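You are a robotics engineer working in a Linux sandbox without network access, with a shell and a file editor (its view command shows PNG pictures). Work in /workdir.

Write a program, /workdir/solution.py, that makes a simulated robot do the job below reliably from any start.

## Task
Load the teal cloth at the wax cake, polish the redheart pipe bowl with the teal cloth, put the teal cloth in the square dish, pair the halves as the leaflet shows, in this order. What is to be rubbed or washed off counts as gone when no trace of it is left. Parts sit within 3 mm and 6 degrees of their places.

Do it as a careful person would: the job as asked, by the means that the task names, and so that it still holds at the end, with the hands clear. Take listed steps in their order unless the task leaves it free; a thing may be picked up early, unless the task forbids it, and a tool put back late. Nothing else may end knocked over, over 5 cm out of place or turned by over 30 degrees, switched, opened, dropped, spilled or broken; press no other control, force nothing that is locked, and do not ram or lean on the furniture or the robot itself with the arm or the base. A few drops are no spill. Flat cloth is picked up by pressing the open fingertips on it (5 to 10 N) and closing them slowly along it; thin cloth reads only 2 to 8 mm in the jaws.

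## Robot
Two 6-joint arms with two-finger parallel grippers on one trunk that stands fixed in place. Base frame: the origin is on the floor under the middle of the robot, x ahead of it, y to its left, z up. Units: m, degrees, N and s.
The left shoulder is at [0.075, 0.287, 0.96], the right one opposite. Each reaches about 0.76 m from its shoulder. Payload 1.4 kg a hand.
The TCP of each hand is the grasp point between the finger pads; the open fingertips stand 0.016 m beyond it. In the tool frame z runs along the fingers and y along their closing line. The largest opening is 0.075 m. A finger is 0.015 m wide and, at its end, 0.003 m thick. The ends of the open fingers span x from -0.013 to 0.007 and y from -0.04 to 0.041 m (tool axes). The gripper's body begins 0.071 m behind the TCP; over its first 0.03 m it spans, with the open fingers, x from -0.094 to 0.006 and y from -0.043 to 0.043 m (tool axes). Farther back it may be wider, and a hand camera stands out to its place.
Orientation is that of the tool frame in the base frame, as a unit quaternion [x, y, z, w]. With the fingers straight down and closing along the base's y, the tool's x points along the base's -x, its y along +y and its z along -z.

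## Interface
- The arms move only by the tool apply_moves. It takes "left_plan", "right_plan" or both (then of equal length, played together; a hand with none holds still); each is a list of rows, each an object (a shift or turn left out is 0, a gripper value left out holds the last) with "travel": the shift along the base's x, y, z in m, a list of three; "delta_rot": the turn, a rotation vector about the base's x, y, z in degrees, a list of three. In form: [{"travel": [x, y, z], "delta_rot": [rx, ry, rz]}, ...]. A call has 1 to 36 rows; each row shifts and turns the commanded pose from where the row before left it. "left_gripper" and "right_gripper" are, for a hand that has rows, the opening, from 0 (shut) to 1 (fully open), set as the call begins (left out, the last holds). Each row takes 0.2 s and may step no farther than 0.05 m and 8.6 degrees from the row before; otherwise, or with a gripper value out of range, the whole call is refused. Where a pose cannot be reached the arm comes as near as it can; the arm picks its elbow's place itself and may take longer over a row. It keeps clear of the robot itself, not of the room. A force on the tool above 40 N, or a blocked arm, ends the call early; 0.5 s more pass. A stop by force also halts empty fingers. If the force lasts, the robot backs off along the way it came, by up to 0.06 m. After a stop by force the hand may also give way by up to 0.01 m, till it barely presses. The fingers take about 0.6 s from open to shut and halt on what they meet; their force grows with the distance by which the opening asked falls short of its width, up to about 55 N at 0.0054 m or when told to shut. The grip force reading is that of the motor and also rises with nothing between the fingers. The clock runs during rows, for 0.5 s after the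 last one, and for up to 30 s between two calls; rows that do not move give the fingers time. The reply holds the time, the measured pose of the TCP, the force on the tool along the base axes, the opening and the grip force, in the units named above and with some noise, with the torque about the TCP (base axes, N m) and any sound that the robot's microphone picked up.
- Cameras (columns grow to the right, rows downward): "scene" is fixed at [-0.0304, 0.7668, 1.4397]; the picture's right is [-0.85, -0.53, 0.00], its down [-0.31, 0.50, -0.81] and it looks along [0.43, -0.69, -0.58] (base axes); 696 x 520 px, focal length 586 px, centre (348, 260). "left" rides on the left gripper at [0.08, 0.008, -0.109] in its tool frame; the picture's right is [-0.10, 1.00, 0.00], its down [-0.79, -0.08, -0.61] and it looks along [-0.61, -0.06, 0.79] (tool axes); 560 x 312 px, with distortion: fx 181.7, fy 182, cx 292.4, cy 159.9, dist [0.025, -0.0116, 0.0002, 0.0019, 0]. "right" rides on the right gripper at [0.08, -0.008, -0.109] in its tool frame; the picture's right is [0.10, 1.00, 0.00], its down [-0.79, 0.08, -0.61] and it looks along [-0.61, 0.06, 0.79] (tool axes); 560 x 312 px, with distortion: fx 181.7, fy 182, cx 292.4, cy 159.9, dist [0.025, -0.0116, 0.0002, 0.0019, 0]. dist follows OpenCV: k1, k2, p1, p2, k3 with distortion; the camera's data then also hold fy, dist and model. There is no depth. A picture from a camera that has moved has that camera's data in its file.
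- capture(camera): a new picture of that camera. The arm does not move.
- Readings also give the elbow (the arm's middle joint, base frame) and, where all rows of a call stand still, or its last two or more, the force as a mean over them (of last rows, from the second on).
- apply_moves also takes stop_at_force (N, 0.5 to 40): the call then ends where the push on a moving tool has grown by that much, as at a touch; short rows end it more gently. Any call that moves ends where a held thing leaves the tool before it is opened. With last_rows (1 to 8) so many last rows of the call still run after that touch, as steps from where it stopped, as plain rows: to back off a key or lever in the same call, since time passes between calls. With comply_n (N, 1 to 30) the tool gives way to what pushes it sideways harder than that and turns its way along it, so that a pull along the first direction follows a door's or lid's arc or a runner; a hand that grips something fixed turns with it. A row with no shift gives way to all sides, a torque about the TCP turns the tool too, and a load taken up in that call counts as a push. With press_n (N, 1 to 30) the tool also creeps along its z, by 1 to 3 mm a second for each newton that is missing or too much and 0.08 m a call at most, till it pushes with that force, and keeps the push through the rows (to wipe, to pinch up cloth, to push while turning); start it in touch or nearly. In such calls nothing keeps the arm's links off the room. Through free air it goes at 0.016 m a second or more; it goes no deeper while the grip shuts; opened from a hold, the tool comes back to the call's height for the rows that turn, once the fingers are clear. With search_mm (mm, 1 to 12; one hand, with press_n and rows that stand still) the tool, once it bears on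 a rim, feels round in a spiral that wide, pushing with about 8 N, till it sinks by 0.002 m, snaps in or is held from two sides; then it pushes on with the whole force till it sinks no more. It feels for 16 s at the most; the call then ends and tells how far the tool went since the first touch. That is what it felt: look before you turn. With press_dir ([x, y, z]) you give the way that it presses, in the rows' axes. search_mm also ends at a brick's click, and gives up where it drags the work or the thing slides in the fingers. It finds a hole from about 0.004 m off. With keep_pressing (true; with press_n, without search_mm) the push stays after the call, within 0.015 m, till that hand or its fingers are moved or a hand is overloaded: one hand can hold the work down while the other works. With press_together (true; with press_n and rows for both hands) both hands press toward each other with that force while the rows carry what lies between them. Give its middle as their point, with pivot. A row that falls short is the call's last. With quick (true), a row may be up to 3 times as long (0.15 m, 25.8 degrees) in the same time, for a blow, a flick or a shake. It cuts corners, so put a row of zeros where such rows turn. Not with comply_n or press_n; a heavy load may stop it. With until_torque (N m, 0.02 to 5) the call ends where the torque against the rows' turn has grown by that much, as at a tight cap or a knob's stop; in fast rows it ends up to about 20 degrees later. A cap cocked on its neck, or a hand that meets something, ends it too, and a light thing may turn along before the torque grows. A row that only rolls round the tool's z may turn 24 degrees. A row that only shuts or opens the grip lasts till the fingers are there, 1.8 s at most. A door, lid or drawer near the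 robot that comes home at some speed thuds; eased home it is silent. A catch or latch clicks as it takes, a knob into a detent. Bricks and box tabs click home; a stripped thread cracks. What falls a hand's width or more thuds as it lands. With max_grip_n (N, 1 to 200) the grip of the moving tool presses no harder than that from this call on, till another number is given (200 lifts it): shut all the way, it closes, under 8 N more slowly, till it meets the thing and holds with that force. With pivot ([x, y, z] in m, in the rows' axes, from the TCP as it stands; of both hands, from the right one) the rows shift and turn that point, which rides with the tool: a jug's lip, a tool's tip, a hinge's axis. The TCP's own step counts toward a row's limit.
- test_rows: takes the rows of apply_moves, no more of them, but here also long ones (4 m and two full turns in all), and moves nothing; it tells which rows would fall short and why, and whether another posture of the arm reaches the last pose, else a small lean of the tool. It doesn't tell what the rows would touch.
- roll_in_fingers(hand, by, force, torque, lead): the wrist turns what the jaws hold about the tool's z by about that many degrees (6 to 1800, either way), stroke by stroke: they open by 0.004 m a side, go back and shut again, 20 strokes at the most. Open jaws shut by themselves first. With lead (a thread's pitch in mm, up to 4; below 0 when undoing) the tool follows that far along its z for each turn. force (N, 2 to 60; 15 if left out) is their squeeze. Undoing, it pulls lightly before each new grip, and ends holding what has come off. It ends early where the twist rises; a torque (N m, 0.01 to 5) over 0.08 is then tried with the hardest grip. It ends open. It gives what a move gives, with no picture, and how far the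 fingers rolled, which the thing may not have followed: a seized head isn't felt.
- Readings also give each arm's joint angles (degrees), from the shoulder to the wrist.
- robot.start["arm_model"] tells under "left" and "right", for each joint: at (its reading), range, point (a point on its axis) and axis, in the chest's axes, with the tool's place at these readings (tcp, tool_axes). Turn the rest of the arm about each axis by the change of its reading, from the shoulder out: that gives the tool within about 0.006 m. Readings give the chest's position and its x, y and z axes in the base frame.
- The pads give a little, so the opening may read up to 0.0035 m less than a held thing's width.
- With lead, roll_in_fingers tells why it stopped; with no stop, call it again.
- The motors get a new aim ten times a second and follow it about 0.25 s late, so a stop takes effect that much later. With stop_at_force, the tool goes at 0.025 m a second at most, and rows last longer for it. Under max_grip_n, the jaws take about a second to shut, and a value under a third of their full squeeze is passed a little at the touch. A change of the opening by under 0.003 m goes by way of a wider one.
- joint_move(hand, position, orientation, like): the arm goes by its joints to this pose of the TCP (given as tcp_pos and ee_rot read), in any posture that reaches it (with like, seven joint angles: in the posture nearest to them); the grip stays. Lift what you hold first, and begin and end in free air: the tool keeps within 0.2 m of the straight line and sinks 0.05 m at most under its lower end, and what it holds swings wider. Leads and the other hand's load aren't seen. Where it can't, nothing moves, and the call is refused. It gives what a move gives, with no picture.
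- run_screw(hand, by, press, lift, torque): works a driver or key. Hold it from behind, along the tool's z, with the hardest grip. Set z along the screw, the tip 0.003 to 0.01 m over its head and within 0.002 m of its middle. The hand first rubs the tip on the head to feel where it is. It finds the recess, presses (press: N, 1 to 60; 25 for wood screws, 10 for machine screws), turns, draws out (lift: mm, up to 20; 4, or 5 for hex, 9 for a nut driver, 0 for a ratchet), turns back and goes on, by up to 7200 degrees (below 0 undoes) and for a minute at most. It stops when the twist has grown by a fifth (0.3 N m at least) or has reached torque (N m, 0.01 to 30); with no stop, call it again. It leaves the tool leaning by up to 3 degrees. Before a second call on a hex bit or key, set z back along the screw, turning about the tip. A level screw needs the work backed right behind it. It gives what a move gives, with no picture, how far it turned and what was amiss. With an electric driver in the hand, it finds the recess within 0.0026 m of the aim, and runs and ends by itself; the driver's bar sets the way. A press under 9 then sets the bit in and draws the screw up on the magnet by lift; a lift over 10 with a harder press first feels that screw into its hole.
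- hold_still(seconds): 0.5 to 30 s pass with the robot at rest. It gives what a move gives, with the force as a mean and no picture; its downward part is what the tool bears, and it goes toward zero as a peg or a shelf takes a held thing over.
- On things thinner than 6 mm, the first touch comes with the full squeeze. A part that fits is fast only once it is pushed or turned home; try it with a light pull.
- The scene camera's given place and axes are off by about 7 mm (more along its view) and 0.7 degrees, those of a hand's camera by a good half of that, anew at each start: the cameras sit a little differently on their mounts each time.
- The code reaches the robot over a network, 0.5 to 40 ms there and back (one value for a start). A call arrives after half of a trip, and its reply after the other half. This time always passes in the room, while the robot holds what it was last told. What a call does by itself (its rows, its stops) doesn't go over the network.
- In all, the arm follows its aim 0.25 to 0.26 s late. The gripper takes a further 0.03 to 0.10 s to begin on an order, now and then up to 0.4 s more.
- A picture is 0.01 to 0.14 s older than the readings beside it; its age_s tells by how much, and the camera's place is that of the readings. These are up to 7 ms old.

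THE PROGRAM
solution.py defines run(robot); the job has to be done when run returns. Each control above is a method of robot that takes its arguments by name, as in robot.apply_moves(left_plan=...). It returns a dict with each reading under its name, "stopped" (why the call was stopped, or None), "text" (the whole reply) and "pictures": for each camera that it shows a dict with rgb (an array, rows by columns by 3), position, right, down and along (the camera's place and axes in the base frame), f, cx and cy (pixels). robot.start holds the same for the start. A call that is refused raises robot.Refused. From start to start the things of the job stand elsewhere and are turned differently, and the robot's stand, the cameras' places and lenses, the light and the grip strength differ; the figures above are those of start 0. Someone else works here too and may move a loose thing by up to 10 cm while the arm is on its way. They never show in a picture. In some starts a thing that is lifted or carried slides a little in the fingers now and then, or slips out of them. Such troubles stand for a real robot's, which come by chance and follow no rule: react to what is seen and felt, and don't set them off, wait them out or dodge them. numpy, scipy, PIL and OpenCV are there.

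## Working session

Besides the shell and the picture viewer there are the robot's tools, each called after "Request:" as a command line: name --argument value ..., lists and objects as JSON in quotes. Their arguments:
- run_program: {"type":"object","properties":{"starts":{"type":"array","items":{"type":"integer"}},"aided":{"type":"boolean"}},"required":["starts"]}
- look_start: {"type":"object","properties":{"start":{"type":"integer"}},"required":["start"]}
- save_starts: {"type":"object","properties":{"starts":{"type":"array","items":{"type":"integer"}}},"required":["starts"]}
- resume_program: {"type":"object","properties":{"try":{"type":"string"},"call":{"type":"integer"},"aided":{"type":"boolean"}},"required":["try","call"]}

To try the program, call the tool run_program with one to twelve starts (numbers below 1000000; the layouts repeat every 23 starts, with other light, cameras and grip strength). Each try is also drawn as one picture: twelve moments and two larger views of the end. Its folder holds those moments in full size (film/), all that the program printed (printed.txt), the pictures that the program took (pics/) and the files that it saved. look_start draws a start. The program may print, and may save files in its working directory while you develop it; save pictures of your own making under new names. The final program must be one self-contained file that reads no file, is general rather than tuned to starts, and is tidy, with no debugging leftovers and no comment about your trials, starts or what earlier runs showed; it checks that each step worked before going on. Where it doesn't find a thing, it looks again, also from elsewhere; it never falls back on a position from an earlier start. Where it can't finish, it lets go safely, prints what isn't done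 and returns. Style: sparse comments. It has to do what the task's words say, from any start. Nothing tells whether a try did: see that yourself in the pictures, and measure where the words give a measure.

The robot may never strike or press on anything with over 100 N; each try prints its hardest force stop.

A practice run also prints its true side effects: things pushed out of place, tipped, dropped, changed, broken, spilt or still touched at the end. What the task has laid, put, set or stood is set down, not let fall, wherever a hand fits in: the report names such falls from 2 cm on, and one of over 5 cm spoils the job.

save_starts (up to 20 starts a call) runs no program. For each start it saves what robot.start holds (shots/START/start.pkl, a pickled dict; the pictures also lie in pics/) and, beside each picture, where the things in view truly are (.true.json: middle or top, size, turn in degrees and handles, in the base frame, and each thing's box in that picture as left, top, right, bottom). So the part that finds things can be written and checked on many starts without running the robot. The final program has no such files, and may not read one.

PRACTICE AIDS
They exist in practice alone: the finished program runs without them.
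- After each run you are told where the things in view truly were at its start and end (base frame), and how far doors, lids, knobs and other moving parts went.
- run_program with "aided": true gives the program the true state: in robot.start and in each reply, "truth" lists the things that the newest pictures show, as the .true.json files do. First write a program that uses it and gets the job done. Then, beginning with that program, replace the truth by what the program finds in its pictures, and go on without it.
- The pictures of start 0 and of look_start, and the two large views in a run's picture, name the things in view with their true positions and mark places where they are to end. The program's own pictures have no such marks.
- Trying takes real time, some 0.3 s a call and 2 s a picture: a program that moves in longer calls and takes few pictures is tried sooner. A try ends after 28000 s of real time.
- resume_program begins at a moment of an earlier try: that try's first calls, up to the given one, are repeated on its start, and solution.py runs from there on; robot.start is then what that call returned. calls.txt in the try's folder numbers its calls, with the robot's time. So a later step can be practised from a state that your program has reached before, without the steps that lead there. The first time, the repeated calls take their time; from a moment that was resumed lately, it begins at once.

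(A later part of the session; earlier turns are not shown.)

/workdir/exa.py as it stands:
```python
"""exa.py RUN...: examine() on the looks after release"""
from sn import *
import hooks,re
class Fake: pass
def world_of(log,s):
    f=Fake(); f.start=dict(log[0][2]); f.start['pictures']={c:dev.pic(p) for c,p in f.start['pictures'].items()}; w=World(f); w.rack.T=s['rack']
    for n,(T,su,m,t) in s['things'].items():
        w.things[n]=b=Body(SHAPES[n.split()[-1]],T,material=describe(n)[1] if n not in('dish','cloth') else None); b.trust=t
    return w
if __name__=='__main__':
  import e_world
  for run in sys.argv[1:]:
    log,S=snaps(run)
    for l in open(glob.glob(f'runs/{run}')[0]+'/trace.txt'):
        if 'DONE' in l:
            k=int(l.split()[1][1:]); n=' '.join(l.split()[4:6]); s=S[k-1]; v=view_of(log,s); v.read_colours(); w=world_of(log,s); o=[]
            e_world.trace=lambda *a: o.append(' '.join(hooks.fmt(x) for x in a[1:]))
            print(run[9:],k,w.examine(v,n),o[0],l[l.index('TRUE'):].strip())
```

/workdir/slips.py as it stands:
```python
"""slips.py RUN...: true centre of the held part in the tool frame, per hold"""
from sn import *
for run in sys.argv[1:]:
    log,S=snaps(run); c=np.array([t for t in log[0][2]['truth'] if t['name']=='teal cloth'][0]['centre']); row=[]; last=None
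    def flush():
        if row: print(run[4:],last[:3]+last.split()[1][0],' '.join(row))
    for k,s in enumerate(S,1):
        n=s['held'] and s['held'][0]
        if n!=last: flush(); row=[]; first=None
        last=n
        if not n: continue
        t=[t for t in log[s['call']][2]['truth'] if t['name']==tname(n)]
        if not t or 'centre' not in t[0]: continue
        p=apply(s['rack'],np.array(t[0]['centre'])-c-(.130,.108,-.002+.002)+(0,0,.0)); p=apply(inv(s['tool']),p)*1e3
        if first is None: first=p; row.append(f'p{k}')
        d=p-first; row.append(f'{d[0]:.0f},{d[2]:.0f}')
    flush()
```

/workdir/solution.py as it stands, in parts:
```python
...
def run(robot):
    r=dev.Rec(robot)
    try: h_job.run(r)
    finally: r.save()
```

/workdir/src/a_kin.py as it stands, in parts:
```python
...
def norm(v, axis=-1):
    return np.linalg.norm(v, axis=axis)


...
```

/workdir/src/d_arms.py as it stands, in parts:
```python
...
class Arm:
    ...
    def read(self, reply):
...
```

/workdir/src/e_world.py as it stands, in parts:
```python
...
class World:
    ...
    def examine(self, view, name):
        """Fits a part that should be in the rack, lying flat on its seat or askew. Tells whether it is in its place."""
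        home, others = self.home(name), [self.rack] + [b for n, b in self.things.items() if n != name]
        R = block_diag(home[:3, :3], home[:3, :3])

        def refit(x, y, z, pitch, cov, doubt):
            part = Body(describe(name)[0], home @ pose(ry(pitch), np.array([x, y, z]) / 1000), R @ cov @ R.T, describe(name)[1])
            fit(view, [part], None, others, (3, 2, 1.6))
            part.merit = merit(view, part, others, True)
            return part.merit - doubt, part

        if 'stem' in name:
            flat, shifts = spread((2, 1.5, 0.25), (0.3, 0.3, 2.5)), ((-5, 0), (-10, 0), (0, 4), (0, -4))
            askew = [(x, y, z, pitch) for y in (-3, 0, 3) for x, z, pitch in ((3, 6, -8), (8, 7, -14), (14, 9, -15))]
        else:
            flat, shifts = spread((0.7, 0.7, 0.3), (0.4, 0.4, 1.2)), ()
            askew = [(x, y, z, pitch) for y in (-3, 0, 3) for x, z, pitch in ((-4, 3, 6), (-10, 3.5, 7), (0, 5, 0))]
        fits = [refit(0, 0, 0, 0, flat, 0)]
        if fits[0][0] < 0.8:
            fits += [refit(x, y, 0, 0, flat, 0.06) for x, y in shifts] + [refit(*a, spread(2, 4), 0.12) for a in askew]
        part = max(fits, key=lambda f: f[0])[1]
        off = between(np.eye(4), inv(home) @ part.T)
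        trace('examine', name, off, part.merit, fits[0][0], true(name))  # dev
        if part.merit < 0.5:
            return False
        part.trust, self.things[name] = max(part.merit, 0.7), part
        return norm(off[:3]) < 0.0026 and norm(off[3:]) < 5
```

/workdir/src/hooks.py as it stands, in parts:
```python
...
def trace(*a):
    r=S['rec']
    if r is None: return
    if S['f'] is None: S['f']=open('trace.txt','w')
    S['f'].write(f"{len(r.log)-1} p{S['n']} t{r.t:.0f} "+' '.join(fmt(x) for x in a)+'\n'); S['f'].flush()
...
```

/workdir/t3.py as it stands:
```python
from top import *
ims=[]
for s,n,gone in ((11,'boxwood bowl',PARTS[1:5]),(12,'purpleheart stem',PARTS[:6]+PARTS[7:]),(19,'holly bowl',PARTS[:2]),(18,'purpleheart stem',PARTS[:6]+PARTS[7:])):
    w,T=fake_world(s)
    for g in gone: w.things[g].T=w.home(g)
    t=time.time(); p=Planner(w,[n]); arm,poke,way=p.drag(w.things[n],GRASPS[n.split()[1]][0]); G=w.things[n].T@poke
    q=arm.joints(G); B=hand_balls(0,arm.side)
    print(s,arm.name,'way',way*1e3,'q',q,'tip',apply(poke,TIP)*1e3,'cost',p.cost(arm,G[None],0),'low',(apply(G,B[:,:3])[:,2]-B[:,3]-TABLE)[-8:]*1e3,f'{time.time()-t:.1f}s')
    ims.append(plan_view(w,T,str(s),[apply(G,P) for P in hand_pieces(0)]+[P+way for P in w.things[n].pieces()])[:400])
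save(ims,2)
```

View /workdir/v/a.jpg

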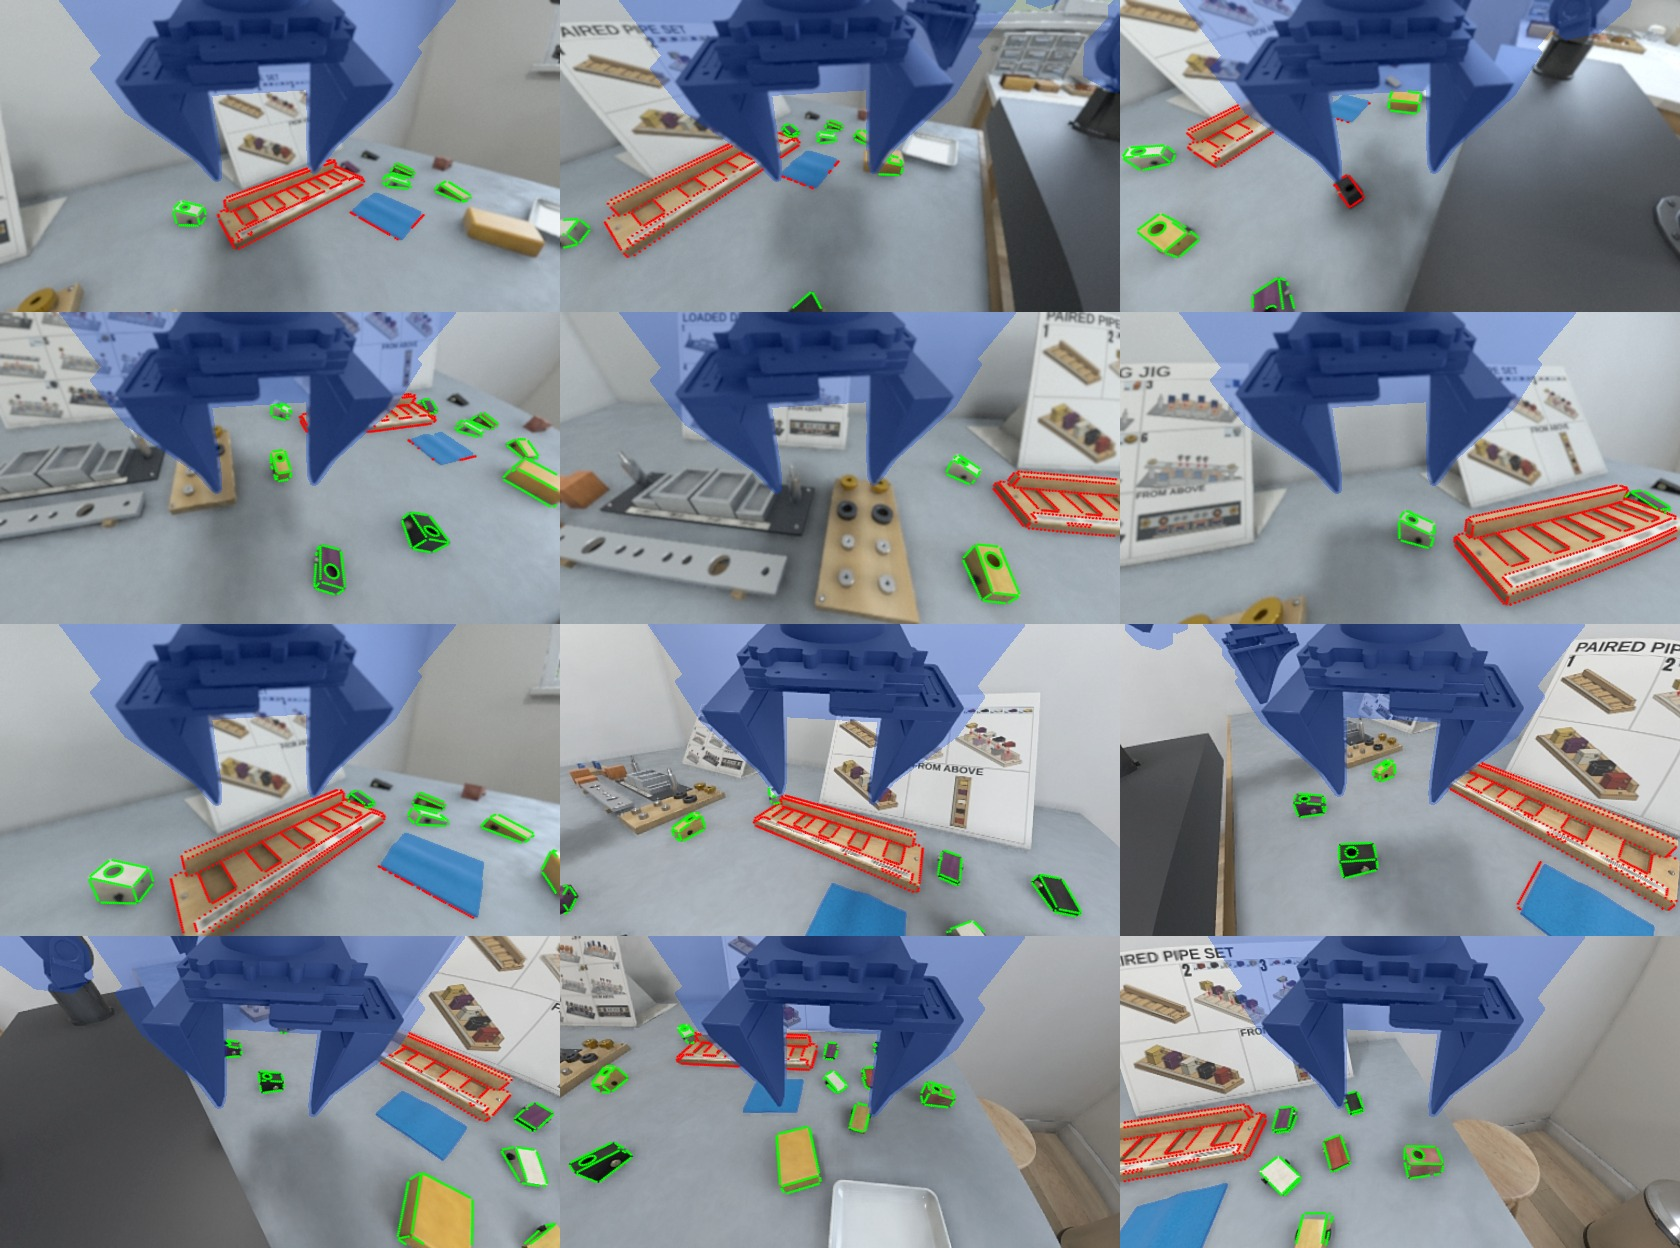

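```bash
cd /workdir && python - <<'E'
def sub(f,a,b,n=1):
    s=open(f).read(); assert s.count(a)>=1,(f,a); open(f,'w').write(s.replace(a,b) if n==0 else s.replace(a,b,n))
sub('src/e_world.py',"        return norm(off[:3]) < 0.0026 and","        return norm(np.r_[min(off[0], off[0] / 2), off[1:3]]) < 0.0026 and")
E
python exa.py 017_start1 | head -4
```

```text
1 50 True redheart bowl [0.1 0.7 0.4 -0.2 0.5 -0.9] 0.83 0.83  TRUE [0.0, -124.0, 27.0] 0.0 0
1 62 True boxwood bowl [0.2 0.7 0.2 -0.2 0.2 -1.0] 0.79 0.79  TRUE [0.0, 123.0, 27.0] 0.0 0
1 83 True holly bowl [0.3 0.1 0.9 -0.1 0.7 -0.2] 0.66 0.66  TRUE [0.0, -1.0, 27.0] 0.0 0
1 94 True redheart stem [3.3 0.8 0.3 -0.0 0.0 0.0] 0.83 0.83  TRUE [0.0, -124.0, 43.0] 1.0 0
```

Request:
run_program --starts '[11,12,7,19]' --aided true

```text
start 11: the program ran to its end; ended at 1443 s after 987 calls; force stops 0; side effects: none; picture: runs/018_start11/film.png
truly, at the start (base frame, m): teal cloth middle [0.505, -0.098, 0.742], its own corners [[0.458, -0.051, 0.742], [0.467, -0.15, 0.742], [0.551, -0.145, 0.742], [0.542, -0.045, 0.742]], 100% lying open; wax cake middle [0.399, -0.082, 0.755], turned 9.0 degrees; redheart pipe bowl middle [0.428, -0.39, 0.757], turned 49.0 degrees; square dish top [0.278, -0.335, 0.744], turned -92.0 degrees; boxwood pipe bowl middle [0.773, 0.238, 0.757], turned 22.0 degrees; boxwood pipe stem middle [0.397, -0.195, 0.745], turned -9.0 degrees; purpleheart pipe bowl middle [0.43, 0.245, 0.757], turned 19.0 degrees; purpleheart pipe stem middle [0.643, -0.219, 0.745], turned -14.0 degrees; holly pipe bowl middle [0.638, 0.214, 0.757], turned -38.0 degrees; holly pipe stem middle [0.553, -0.216, 0.745], turned -6.0 degrees; ebony pipe bowl middle [0.532, 0.138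, 0.757], turned -151.0 degrees; ebony pipe stem middle [0.637, -0.316, 0.745], turned 0.0 degrees; redheart pipe stem middle [0.53, -0.29, 0.745], turned 4.0 degrees; square dish middle [0.278, -0.335, 0.748], turned -92.0 degrees; small drill bush middle [0.475, 0.389, 0.758], turned -90.0 degrees
truly, at the end (base frame, m): teal cloth middle [0.277, -0.335, 0.754], its own corners [[0.237, -0.335, 0.747], [0.235, -0.371, 0.745], [0.32, -0.375, 0.748], [0.314, -0.302, 0.746]], 70% lying open; wax cake middle [0.399, -0.082, 0.755], turned 9.0 degrees; redheart pipe bowl middle [0.635, -0.114, 0.767], turned 0.0 degrees; square dish top [0.278, -0.335, 0.744], turned -92.0 degrees; boxwood pipe bowl middle [0.635, 0.133, 0.767], turned 0.0 degrees; boxwood pipe stem middle [0.635, 0.132, 0.784], turned 0.0 degrees; purpleheart pipe bowl middle [0.635, 0.071, 0.767], turned 0.0 degrees; purpleheart pipe stem middle [0.635, 0.071, 0.784], turned 0.0 degrees; holly pipe bowl middle [0.635, 0.01, 0.767], turned 0.0 degrees; holly pipe stem middle [0.635, 0.009, 0.783], turned -1.0 degrees; ebony pipe bowl middle [0.635, -0.053, 0.767], turned 0.0 degrees; ebony pipe stem middle [0.635, -0.053, 0.783], turned 0.0 degrees; redheart pipe stem middle [0.635, -0.114, 0.784], turned 0.0 degrees; square dish middle [0.278, -0.335, 0.748], turned -92.0 degrees; small drill bush middle [0.475, 0.389, 0.758], turned -90.0 degrees; small drill bush middle [0.475, 0.431, 0.758], turned -90.0 degrees
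Done.

start 12: the program ran to its end; ended at 1780 s after 1010 calls; force stops 0; side effects: none; picture: runs/018_start12/film.png
truly, at the start (base frame, m): teal cloth middle [0.505, 0.052, 0.742], its own corners [[0.458, 0.099, 0.742], [0.467, 0.0, 0.742], [0.551, 0.005, 0.742], [0.542, 0.105, 0.742]], 100% lying open; wax cake middle [0.42, -0.044, 0.755], turned 75.0 degrees; redheart pipe bowl middle [0.464, -0.251, 0.757], turned 37.0 degrees; square dish top [0.3, -0.188, 0.744], turned 104.0 degrees; boxwood pipe bowl middle [0.421, 0.173, 0.757], turned 136.0 degrees; boxwood pipe stem middle [0.427, -0.163, 0.745], turned 19.0 degrees; purpleheart pipe bowl middle [0.412, 0.502, 0.757], turned -149.0 degrees; purpleheart pipe stem middle [0.737, 0.016, 0.745], turned -2.0 degrees; holly pipe bowl middle [0.496, 0.341, 0.757], turned 173.0 degrees; holly pipe stem middle [0.559, -0.05, 0.745], turned 11.0 degrees; ebony pipe bowl middle [0.426, 0.316, 0.757], turned -175.0 degrees; ebony pipe stem middle [0.651, -0.163, 0.745], turned 3.0 degrees; redheart pipe stem middle [0.689, -0.088, 0.745], turned 1.0 degrees; square dish middle [0.3, -0.188, 0.748], turned 104.0 degrees
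truly, at the end (base frame, m): teal cloth middle [0.296, -0.188, 0.752], its own corners [[0.24, -0.159, 0.759], [0.271, -0.238, 0.746], [0.351, -0.215, 0.747], [0.315, -0.181, 0.745]], 78% lying open; wax cake middle [0.42, -0.044, 0.755], turned 75.0 degrees; redheart pipe bowl middle [0.635, 0.036, 0.767], turned 0.0 degrees; square dish top [0.3, -0.188, 0.744], turned 104.0 degrees; boxwood pipe bowl middle [0.635, 0.283, 0.767], turned 0.0 degrees; boxwood pipe stem middle [0.636, 0.284, 0.783], turned 0.0 degrees; purpleheart pipe bowl middle [0.635, 0.222, 0.767], turned 0.0 degrees; purpleheart pipe stem middle [0.635, 0.221, 0.784], turned 0.0 degrees; holly pipe bowl middle [0.635, 0.16, 0.767], turned 0.0 degrees; holly pipe stem middle [0.636, 0.158, 0.783], turned 0.0 degrees; ebony pipe bowl middle [0.635, 0.098, 0.767], turned -1.0 degrees; ebony pipe stem middle [0.636, 0.099, 0.783], turned 0.0 degrees; redheart pipe stem middle [0.636, 0.034, 0.783], turned 0.0 degrees; square dish middle [0.3, -0.188, 0.748], turned 104.0 degrees; small drill bush middle [0.475, 0.539, 0.758], turned -90.0 degrees; small drill bush middle [0.475, 0.581, 0.758], turned -90.0 degrees
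Done.

start 7: the program ran to its end; ended at 860 s after 525 calls; force stops 0; side effects: none; picture: runs/018_start7/film.png
truly, at the start (base frame, m): teal cloth middle [0.455, 0.002, 0.742], its own corners [[0.408, 0.049, 0.742], [0.417, -0.05, 0.742], [0.501, -0.044, 0.742], [0.492, 0.055, 0.742]], 100% lying open; wax cake middle [0.392, -0.11, 0.755], turned 136.0 degrees; redheart pipe bowl middle [0.619, -0.311, 0.757], turned -37.0 degrees; square dish top [0.234, -0.27, 0.744], turned 100.0 degrees; boxwood pipe bowl middle [0.481, 0.249, 0.757], turned 122.0 degrees; boxwood pipe stem middle [0.493, -0.262, 0.745], turned -15.0 degrees; purpleheart pipe bowl middle [0.307, 0.356, 0.757], turned 49.0 degrees; purpleheart pipe stem middle [0.592, -0.138, 0.745], turned 1.0 degrees; holly pipe bowl middle [0.4, 0.366, 0.757], turned -34.0 degrees; holly pipe stem middle [0.514, -0.074, 0.745], turned -6.0 degrees; ebony pipe bowl middle [0.368, 0.255, 0.757], turned 74.0 degrees; ebony pipe stem middle [0.629, -0.219, 0.745], turned 11.0 degrees; redheart pipe stem middle [0.506, -0.167, 0.745], turned -39.0 degrees; square dish middle [0.234, -0.27, 0.748], turned 100.0 degrees; small drill bush middle [0.425, 0.489, 0.758], turned -90.0 degrees
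truly, at the end (base frame, m): teal cloth middle [0.229, -0.277, 0.754], its own corners [[0.221, -0.235, 0.746], [0.186, -0.244, 0.746], [0.201, -0.327, 0.746], [0.259, -0.311, 0.745]], 67% lying open; wax cake middle [0.392, -0.11, 0.755], turned 136.0 degrees; redheart pipe bowl middle [0.585, -0.015, 0.767], turned 0.0 degrees; square dish top [0.234, -0.27, 0.744], turned 100.0 degrees; boxwood pipe bowl middle [0.585, 0.234, 0.767], turned 0.0 degrees; boxwood pipe stem middle [0.585, 0.233, 0.783], turned 0.0 degrees; purpleheart pipe bowl middle [0.585, 0.172, 0.767], turned 0.0 degrees; purpleheart pipe stem middle [0.586, 0.173, 0.784], turned 0.0 degrees; holly pipe bowl middle [0.585, 0.109, 0.767], turned 0.0 degrees; holly pipe stem middle [0.585, 0.111, 0.783], turned 0.0 degrees; ebony pipe bowl middle [0.585, 0.048, 0.767], turned 0.0 degrees; ebony pipe stem middle [0.585, 0.048, 0.784], turned 1.0 degrees; redheart pipe stem middle [0.585, -0.015, 0.784], turned 0.0 degrees; square dish middle [0.234, -0.27, 0.748], turned 100.0 degrees; small drill bush middle [0.425, 0.489, 0.758], turned -90.0 degrees; small drill bush middle [0.465, 0.489, 0.758], turned -90.0 degrees
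Done.

start 19: the program ran to its end; ended at 1282 s after 808 calls; force stops 9, the hardest at 40 N; side effects: none; picture: runs/018_start19/film.png
truly, at the start (base frame, m): teal cloth middle [0.455, 0.002, 0.742], its own corners [[0.408, 0.049, 0.742], [0.417, -0.05, 0.742], [0.501, -0.044, 0.742], [0.492, 0.055, 0.742]], 100% lying open; wax cake middle [0.359, -0.013, 0.755], turned 35.0 degrees; redheart pipe bowl middle [0.558, -0.264, 0.757], turned 169.0 degrees; square dish top [0.236, -0.232, 0.744], turned -99.0 degrees; boxwood pipe bowl middle [0.544, 0.305, 0.757], turned -72.0 degrees; boxwood pipe stem middle [0.408, -0.131, 0.745], turned -6.0 degrees; purpleheart pipe bowl middle [0.433, 0.326, 0.757], turned 163.0 degrees; purpleheart pipe stem middle [0.604, -0.076, 0.745], turned -5.0 degrees; holly pipe bowl middle [0.77, 0.352, 0.757], turned 179.0 degrees; holly pipe stem middle [0.527, -0.075, 0.745], turned -7.0 degrees; ebony pipe bowl middle [0.437, 0.228, 0.757], turned 164.0 degrees; ebony pipe stem middle [0.598, -0.186, 0.745], turned 10.0 degrees; redheart pipe stem middle [0.512, -0.135, 0.745], turned -10.0 degrees; square dish middle [0.236, -0.232, 0.748], turned -99.0 degrees; small drill bush middle [0.425, 0.489, 0.758], turned -90.0 degrees
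truly, at the end (base frame, m): teal cloth middle [0.235, -0.236, 0.757], its own corners [[0.215, -0.282, 0.746], [0.26, -0.276, 0.746], [0.261, -0.192, 0.745], [0.252, -0.206, 0.745]], 46% lying open; wax cake middle [0.359, -0.013, 0.755], turned 35.0 degrees; redheart pipe bowl middle [0.585, -0.015, 0.767], turned 0.0 degrees; square dish top [0.236, -0.232, 0.744], turned -99.0 degrees; boxwood pipe bowl middle [0.585, 0.234, 0.767], turned 0.0 degrees; boxwood pipe stem middle [0.586, 0.233, 0.783], turned 0.0 degrees; purpleheart pipe bowl middle [0.585, 0.171, 0.767], turned 0.0 degrees; purpleheart pipe stem middle [0.585, 0.171, 0.783], turned 0.0 degrees; holly pipe bowl middle [0.585, 0.11, 0.767], turned 0.0 degrees; holly pipe stem middle [0.585, 0.109, 0.783], turned 1.0 degrees; ebony pipe bowl middle [0.585, 0.048, 0.767], turned 0.0 degrees; ebony pipe stem middle [0.585, 0.049, 0.783], turned 1.0 degrees; redheart pipe stem middle [0.585, -0.014, 0.783], turned 0.0 degrees; square dish middle [0.236, -0.232, 0.748], turned -99.0 degrees; small drill bush middle [0.425, 0.489, 0.758], turned -90.0 degrees; small drill bush middle [0.425, 0.531, 0.758], turned -90.0 degrees
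Done.
```

```bash
cd /workdir && cat > tr.sh <<'E'
#!/bin/bash
# tr.sh RUN: short digest of a trace
grep "TROUBLE\|ERROR\|DRAG\|dragged\|SLID\|seeking\| red \|cloth in\|DONE\|bench" runs/$1/trace.txt | sed 's/TRUE.*//; s/the //g' | cut -c1-${2:-130}
E
chmod +x tr.sh; for s in 19 11; do echo == $s; ./tr.sh 018_start$s; done
```

```text
== 19
33 p14 t67 bench [inf] 0.00
43 p18 t88 TROUBLE right arm was stopped: stopped in row 8 (right hand): force on tool passed its limit at 40 N (readings are from
44 p18 t89 TROUBLE in recovery right arm was stopped: stopped in row 5 (right hand): force on tool passed its limit at 40 N (readi
45 p18 t91 TROUBLE in recovery right arm was stopped: stopped in row 6 (right hand): force on tool passed its limit at 40 N (readi
46 p18 t92 TROUBLE in recovery right arm was stopped: stopped in row 6 (right hand): force on tool passed its limit at 40 N (readi
46 p18 t92 seeking redheart bowl [566.8 -259.0 754.7]
47 p18 t94 TROUBLE right arm was stopped: stopped in row 5 (right hand): force on tool passed its limit at 40 N (readings are from
48 p18 t95 TROUBLE in recovery right arm was stopped: stopped in row 4 (right hand): force on tool passed its limit at 40 N (readi
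49 p18 t97 TROUBLE in recovery right arm was stopped: stopped in row 5 (right hand): force on tool passed its limit at 40 N (readi
50 p18 t98 TROUBLE in recovery right arm was stopped: stopped in row 5 (right hand): force on tool passed its limit at 40 N (readi
50 p18 t98 seeking redheart bowl [566.8 -259.0 754.7]
51 p18 t100 TROUBLE right arm was stopped: stopped in row 5 (right hand): force on tool passed its limit at 40 N (readings are fro
63 p23 t120 bench [inf] 0.00
90 p32 t163 bench [0.0] 0.00
132 p41 t242 red [42.6 48.1 51.9 56.1 62.2]
146 p43 t273 red [48.0 54.2 58.2 62.9 68.5]
157 p45 t297 red [86.7 94.9 100.3 106.2 118.8]
168 p47 t321 red [88.7 95.8 101.6 107.8 118.4]
182 p51 t351 cloth in dish [-0.2 -8.7 3.0] 1.00 
185 p52 t361 TROUBLE redheart bowl has moved
207 p61 t398 DONE boxwood bowl 
247 p73 t458 TROUBLE fingers did not get round ebony bowl
296 p92 t545 DONE purpleheart bowl 
375 p111 t640 SLID [1.9 -0.0 0.6 -0.0 0.5 -0.1] 0.17 0.76
396 p120 t665 DONE holly bowl 
422 p130 t709 DONE boxwood stem 
450 p141 t743 DONE holly stem 
493 p158 t792 DONE purpleheart stem 
512 p162 t820 SLID [7.1 0.0 3.2 0.1 7.5 0.1] 0.16 0.87
533 p171 t846 DONE redheart bowl 
581 p188 t907 DONE redheart stem 
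598 p192 t939 SLID [3.5 -0.0 3.5 -0.1 2.2 -0.2] 0.36 0.81
635 p207 t994 SLID [1.7 -0.0 0.3 0.1 -0.2 -0.1] 0.30 0.98
639 p210 t1001 TROUBLE ebony bowl does not go into its place
676 p225 t1062 DONE ebony bowl 
688 p228 t1084 TROUBLE grip on ebony stem is not square
701 p231 t1103 TROUBLE grip on ebony stem is not square
720 p235 t1139 TROUBLE grip on ebony stem is not square
802 p265 t1263 DONE ebony stem 
== 11
33 p14 t60 bench [inf] 0.00
45 p18 t81 SLID [7.8 -0.1 19.9 0.1 28.2 -0.4] 0.16 0.80
45 p19 t81 TROUBLE right arm cannot reach that far
57 p24 t98 bench [inf] 0.00
78 p32 t131 bench [0.0] 0.00
114 p41 t200 red [43.1 48.2 51.8 56.6 62.6]
127 p43 t232 red [45.6 51.6 55.6 59.8 66.0]
138 p45 t257 red [50.8 56.3 61.7 66.7 75.0]
149 p47 t282 red [81.8 91.2 98.9 105.1 116.3]
160 p49 t307 red [81.9 90.5 97.3 104.7 114.4]
175 p53 t334 cloth in dish [0.5 -5.3 3.0] 1.00 
203 p65 t376 DONE purpleheart bowl 
239 p77 t421 DONE holly bowl 
277 p90 t481 SLID [2.7 -0.1 1.2 0.0 -0.2 -0.1] 0.19 0.93
286 p95 t495 DONE redheart bowl 
334 p113 t577 DONE ebony bowl 
334 p113 t577 DRAG boxwood bowl left [-80.0 0.0 0.0] [4.1 0.0 30.5] [-2881.7 75476.6 45598.3 -1.3 -9.4 9.4] 
346 p116 t601 dragged [0.6 1.4 -3.6 0.3 0.2 0.1] [11.4 0.9 -0.6]
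372 p126 t638 DONE boxwood bowl 
382 p129 t654 TROUBLE grip on boxwood stem is not square
437 p149 t741 DONE purpleheart stem 
446 p152 t760 TROUBLE grip on ebony stem is not square
476 p163 t798 DONE redheart stem 
553 p191 t899 DONE holly stem 
565 p195 t922 SLID [-1.8 -0.1 -3.3 -0.1 1.0 0.1] 0.38 0.73
577 p201 t935 DONE boxwood stem 
654 p229 t1015 TROUBLE ebony stem does not go into its place
722 p257 t1100 TROUBLE ebony stem does not go into its place
806 p289 t1197 TROUBLE ebony stem does not go into its place
880 p318 t1287 TROUBLE ebony stem does not go into its place
940 p341 t1367 TROUBLE ebony stem does not go into its place
981 p356 t1426 DONE ebony stem 
```

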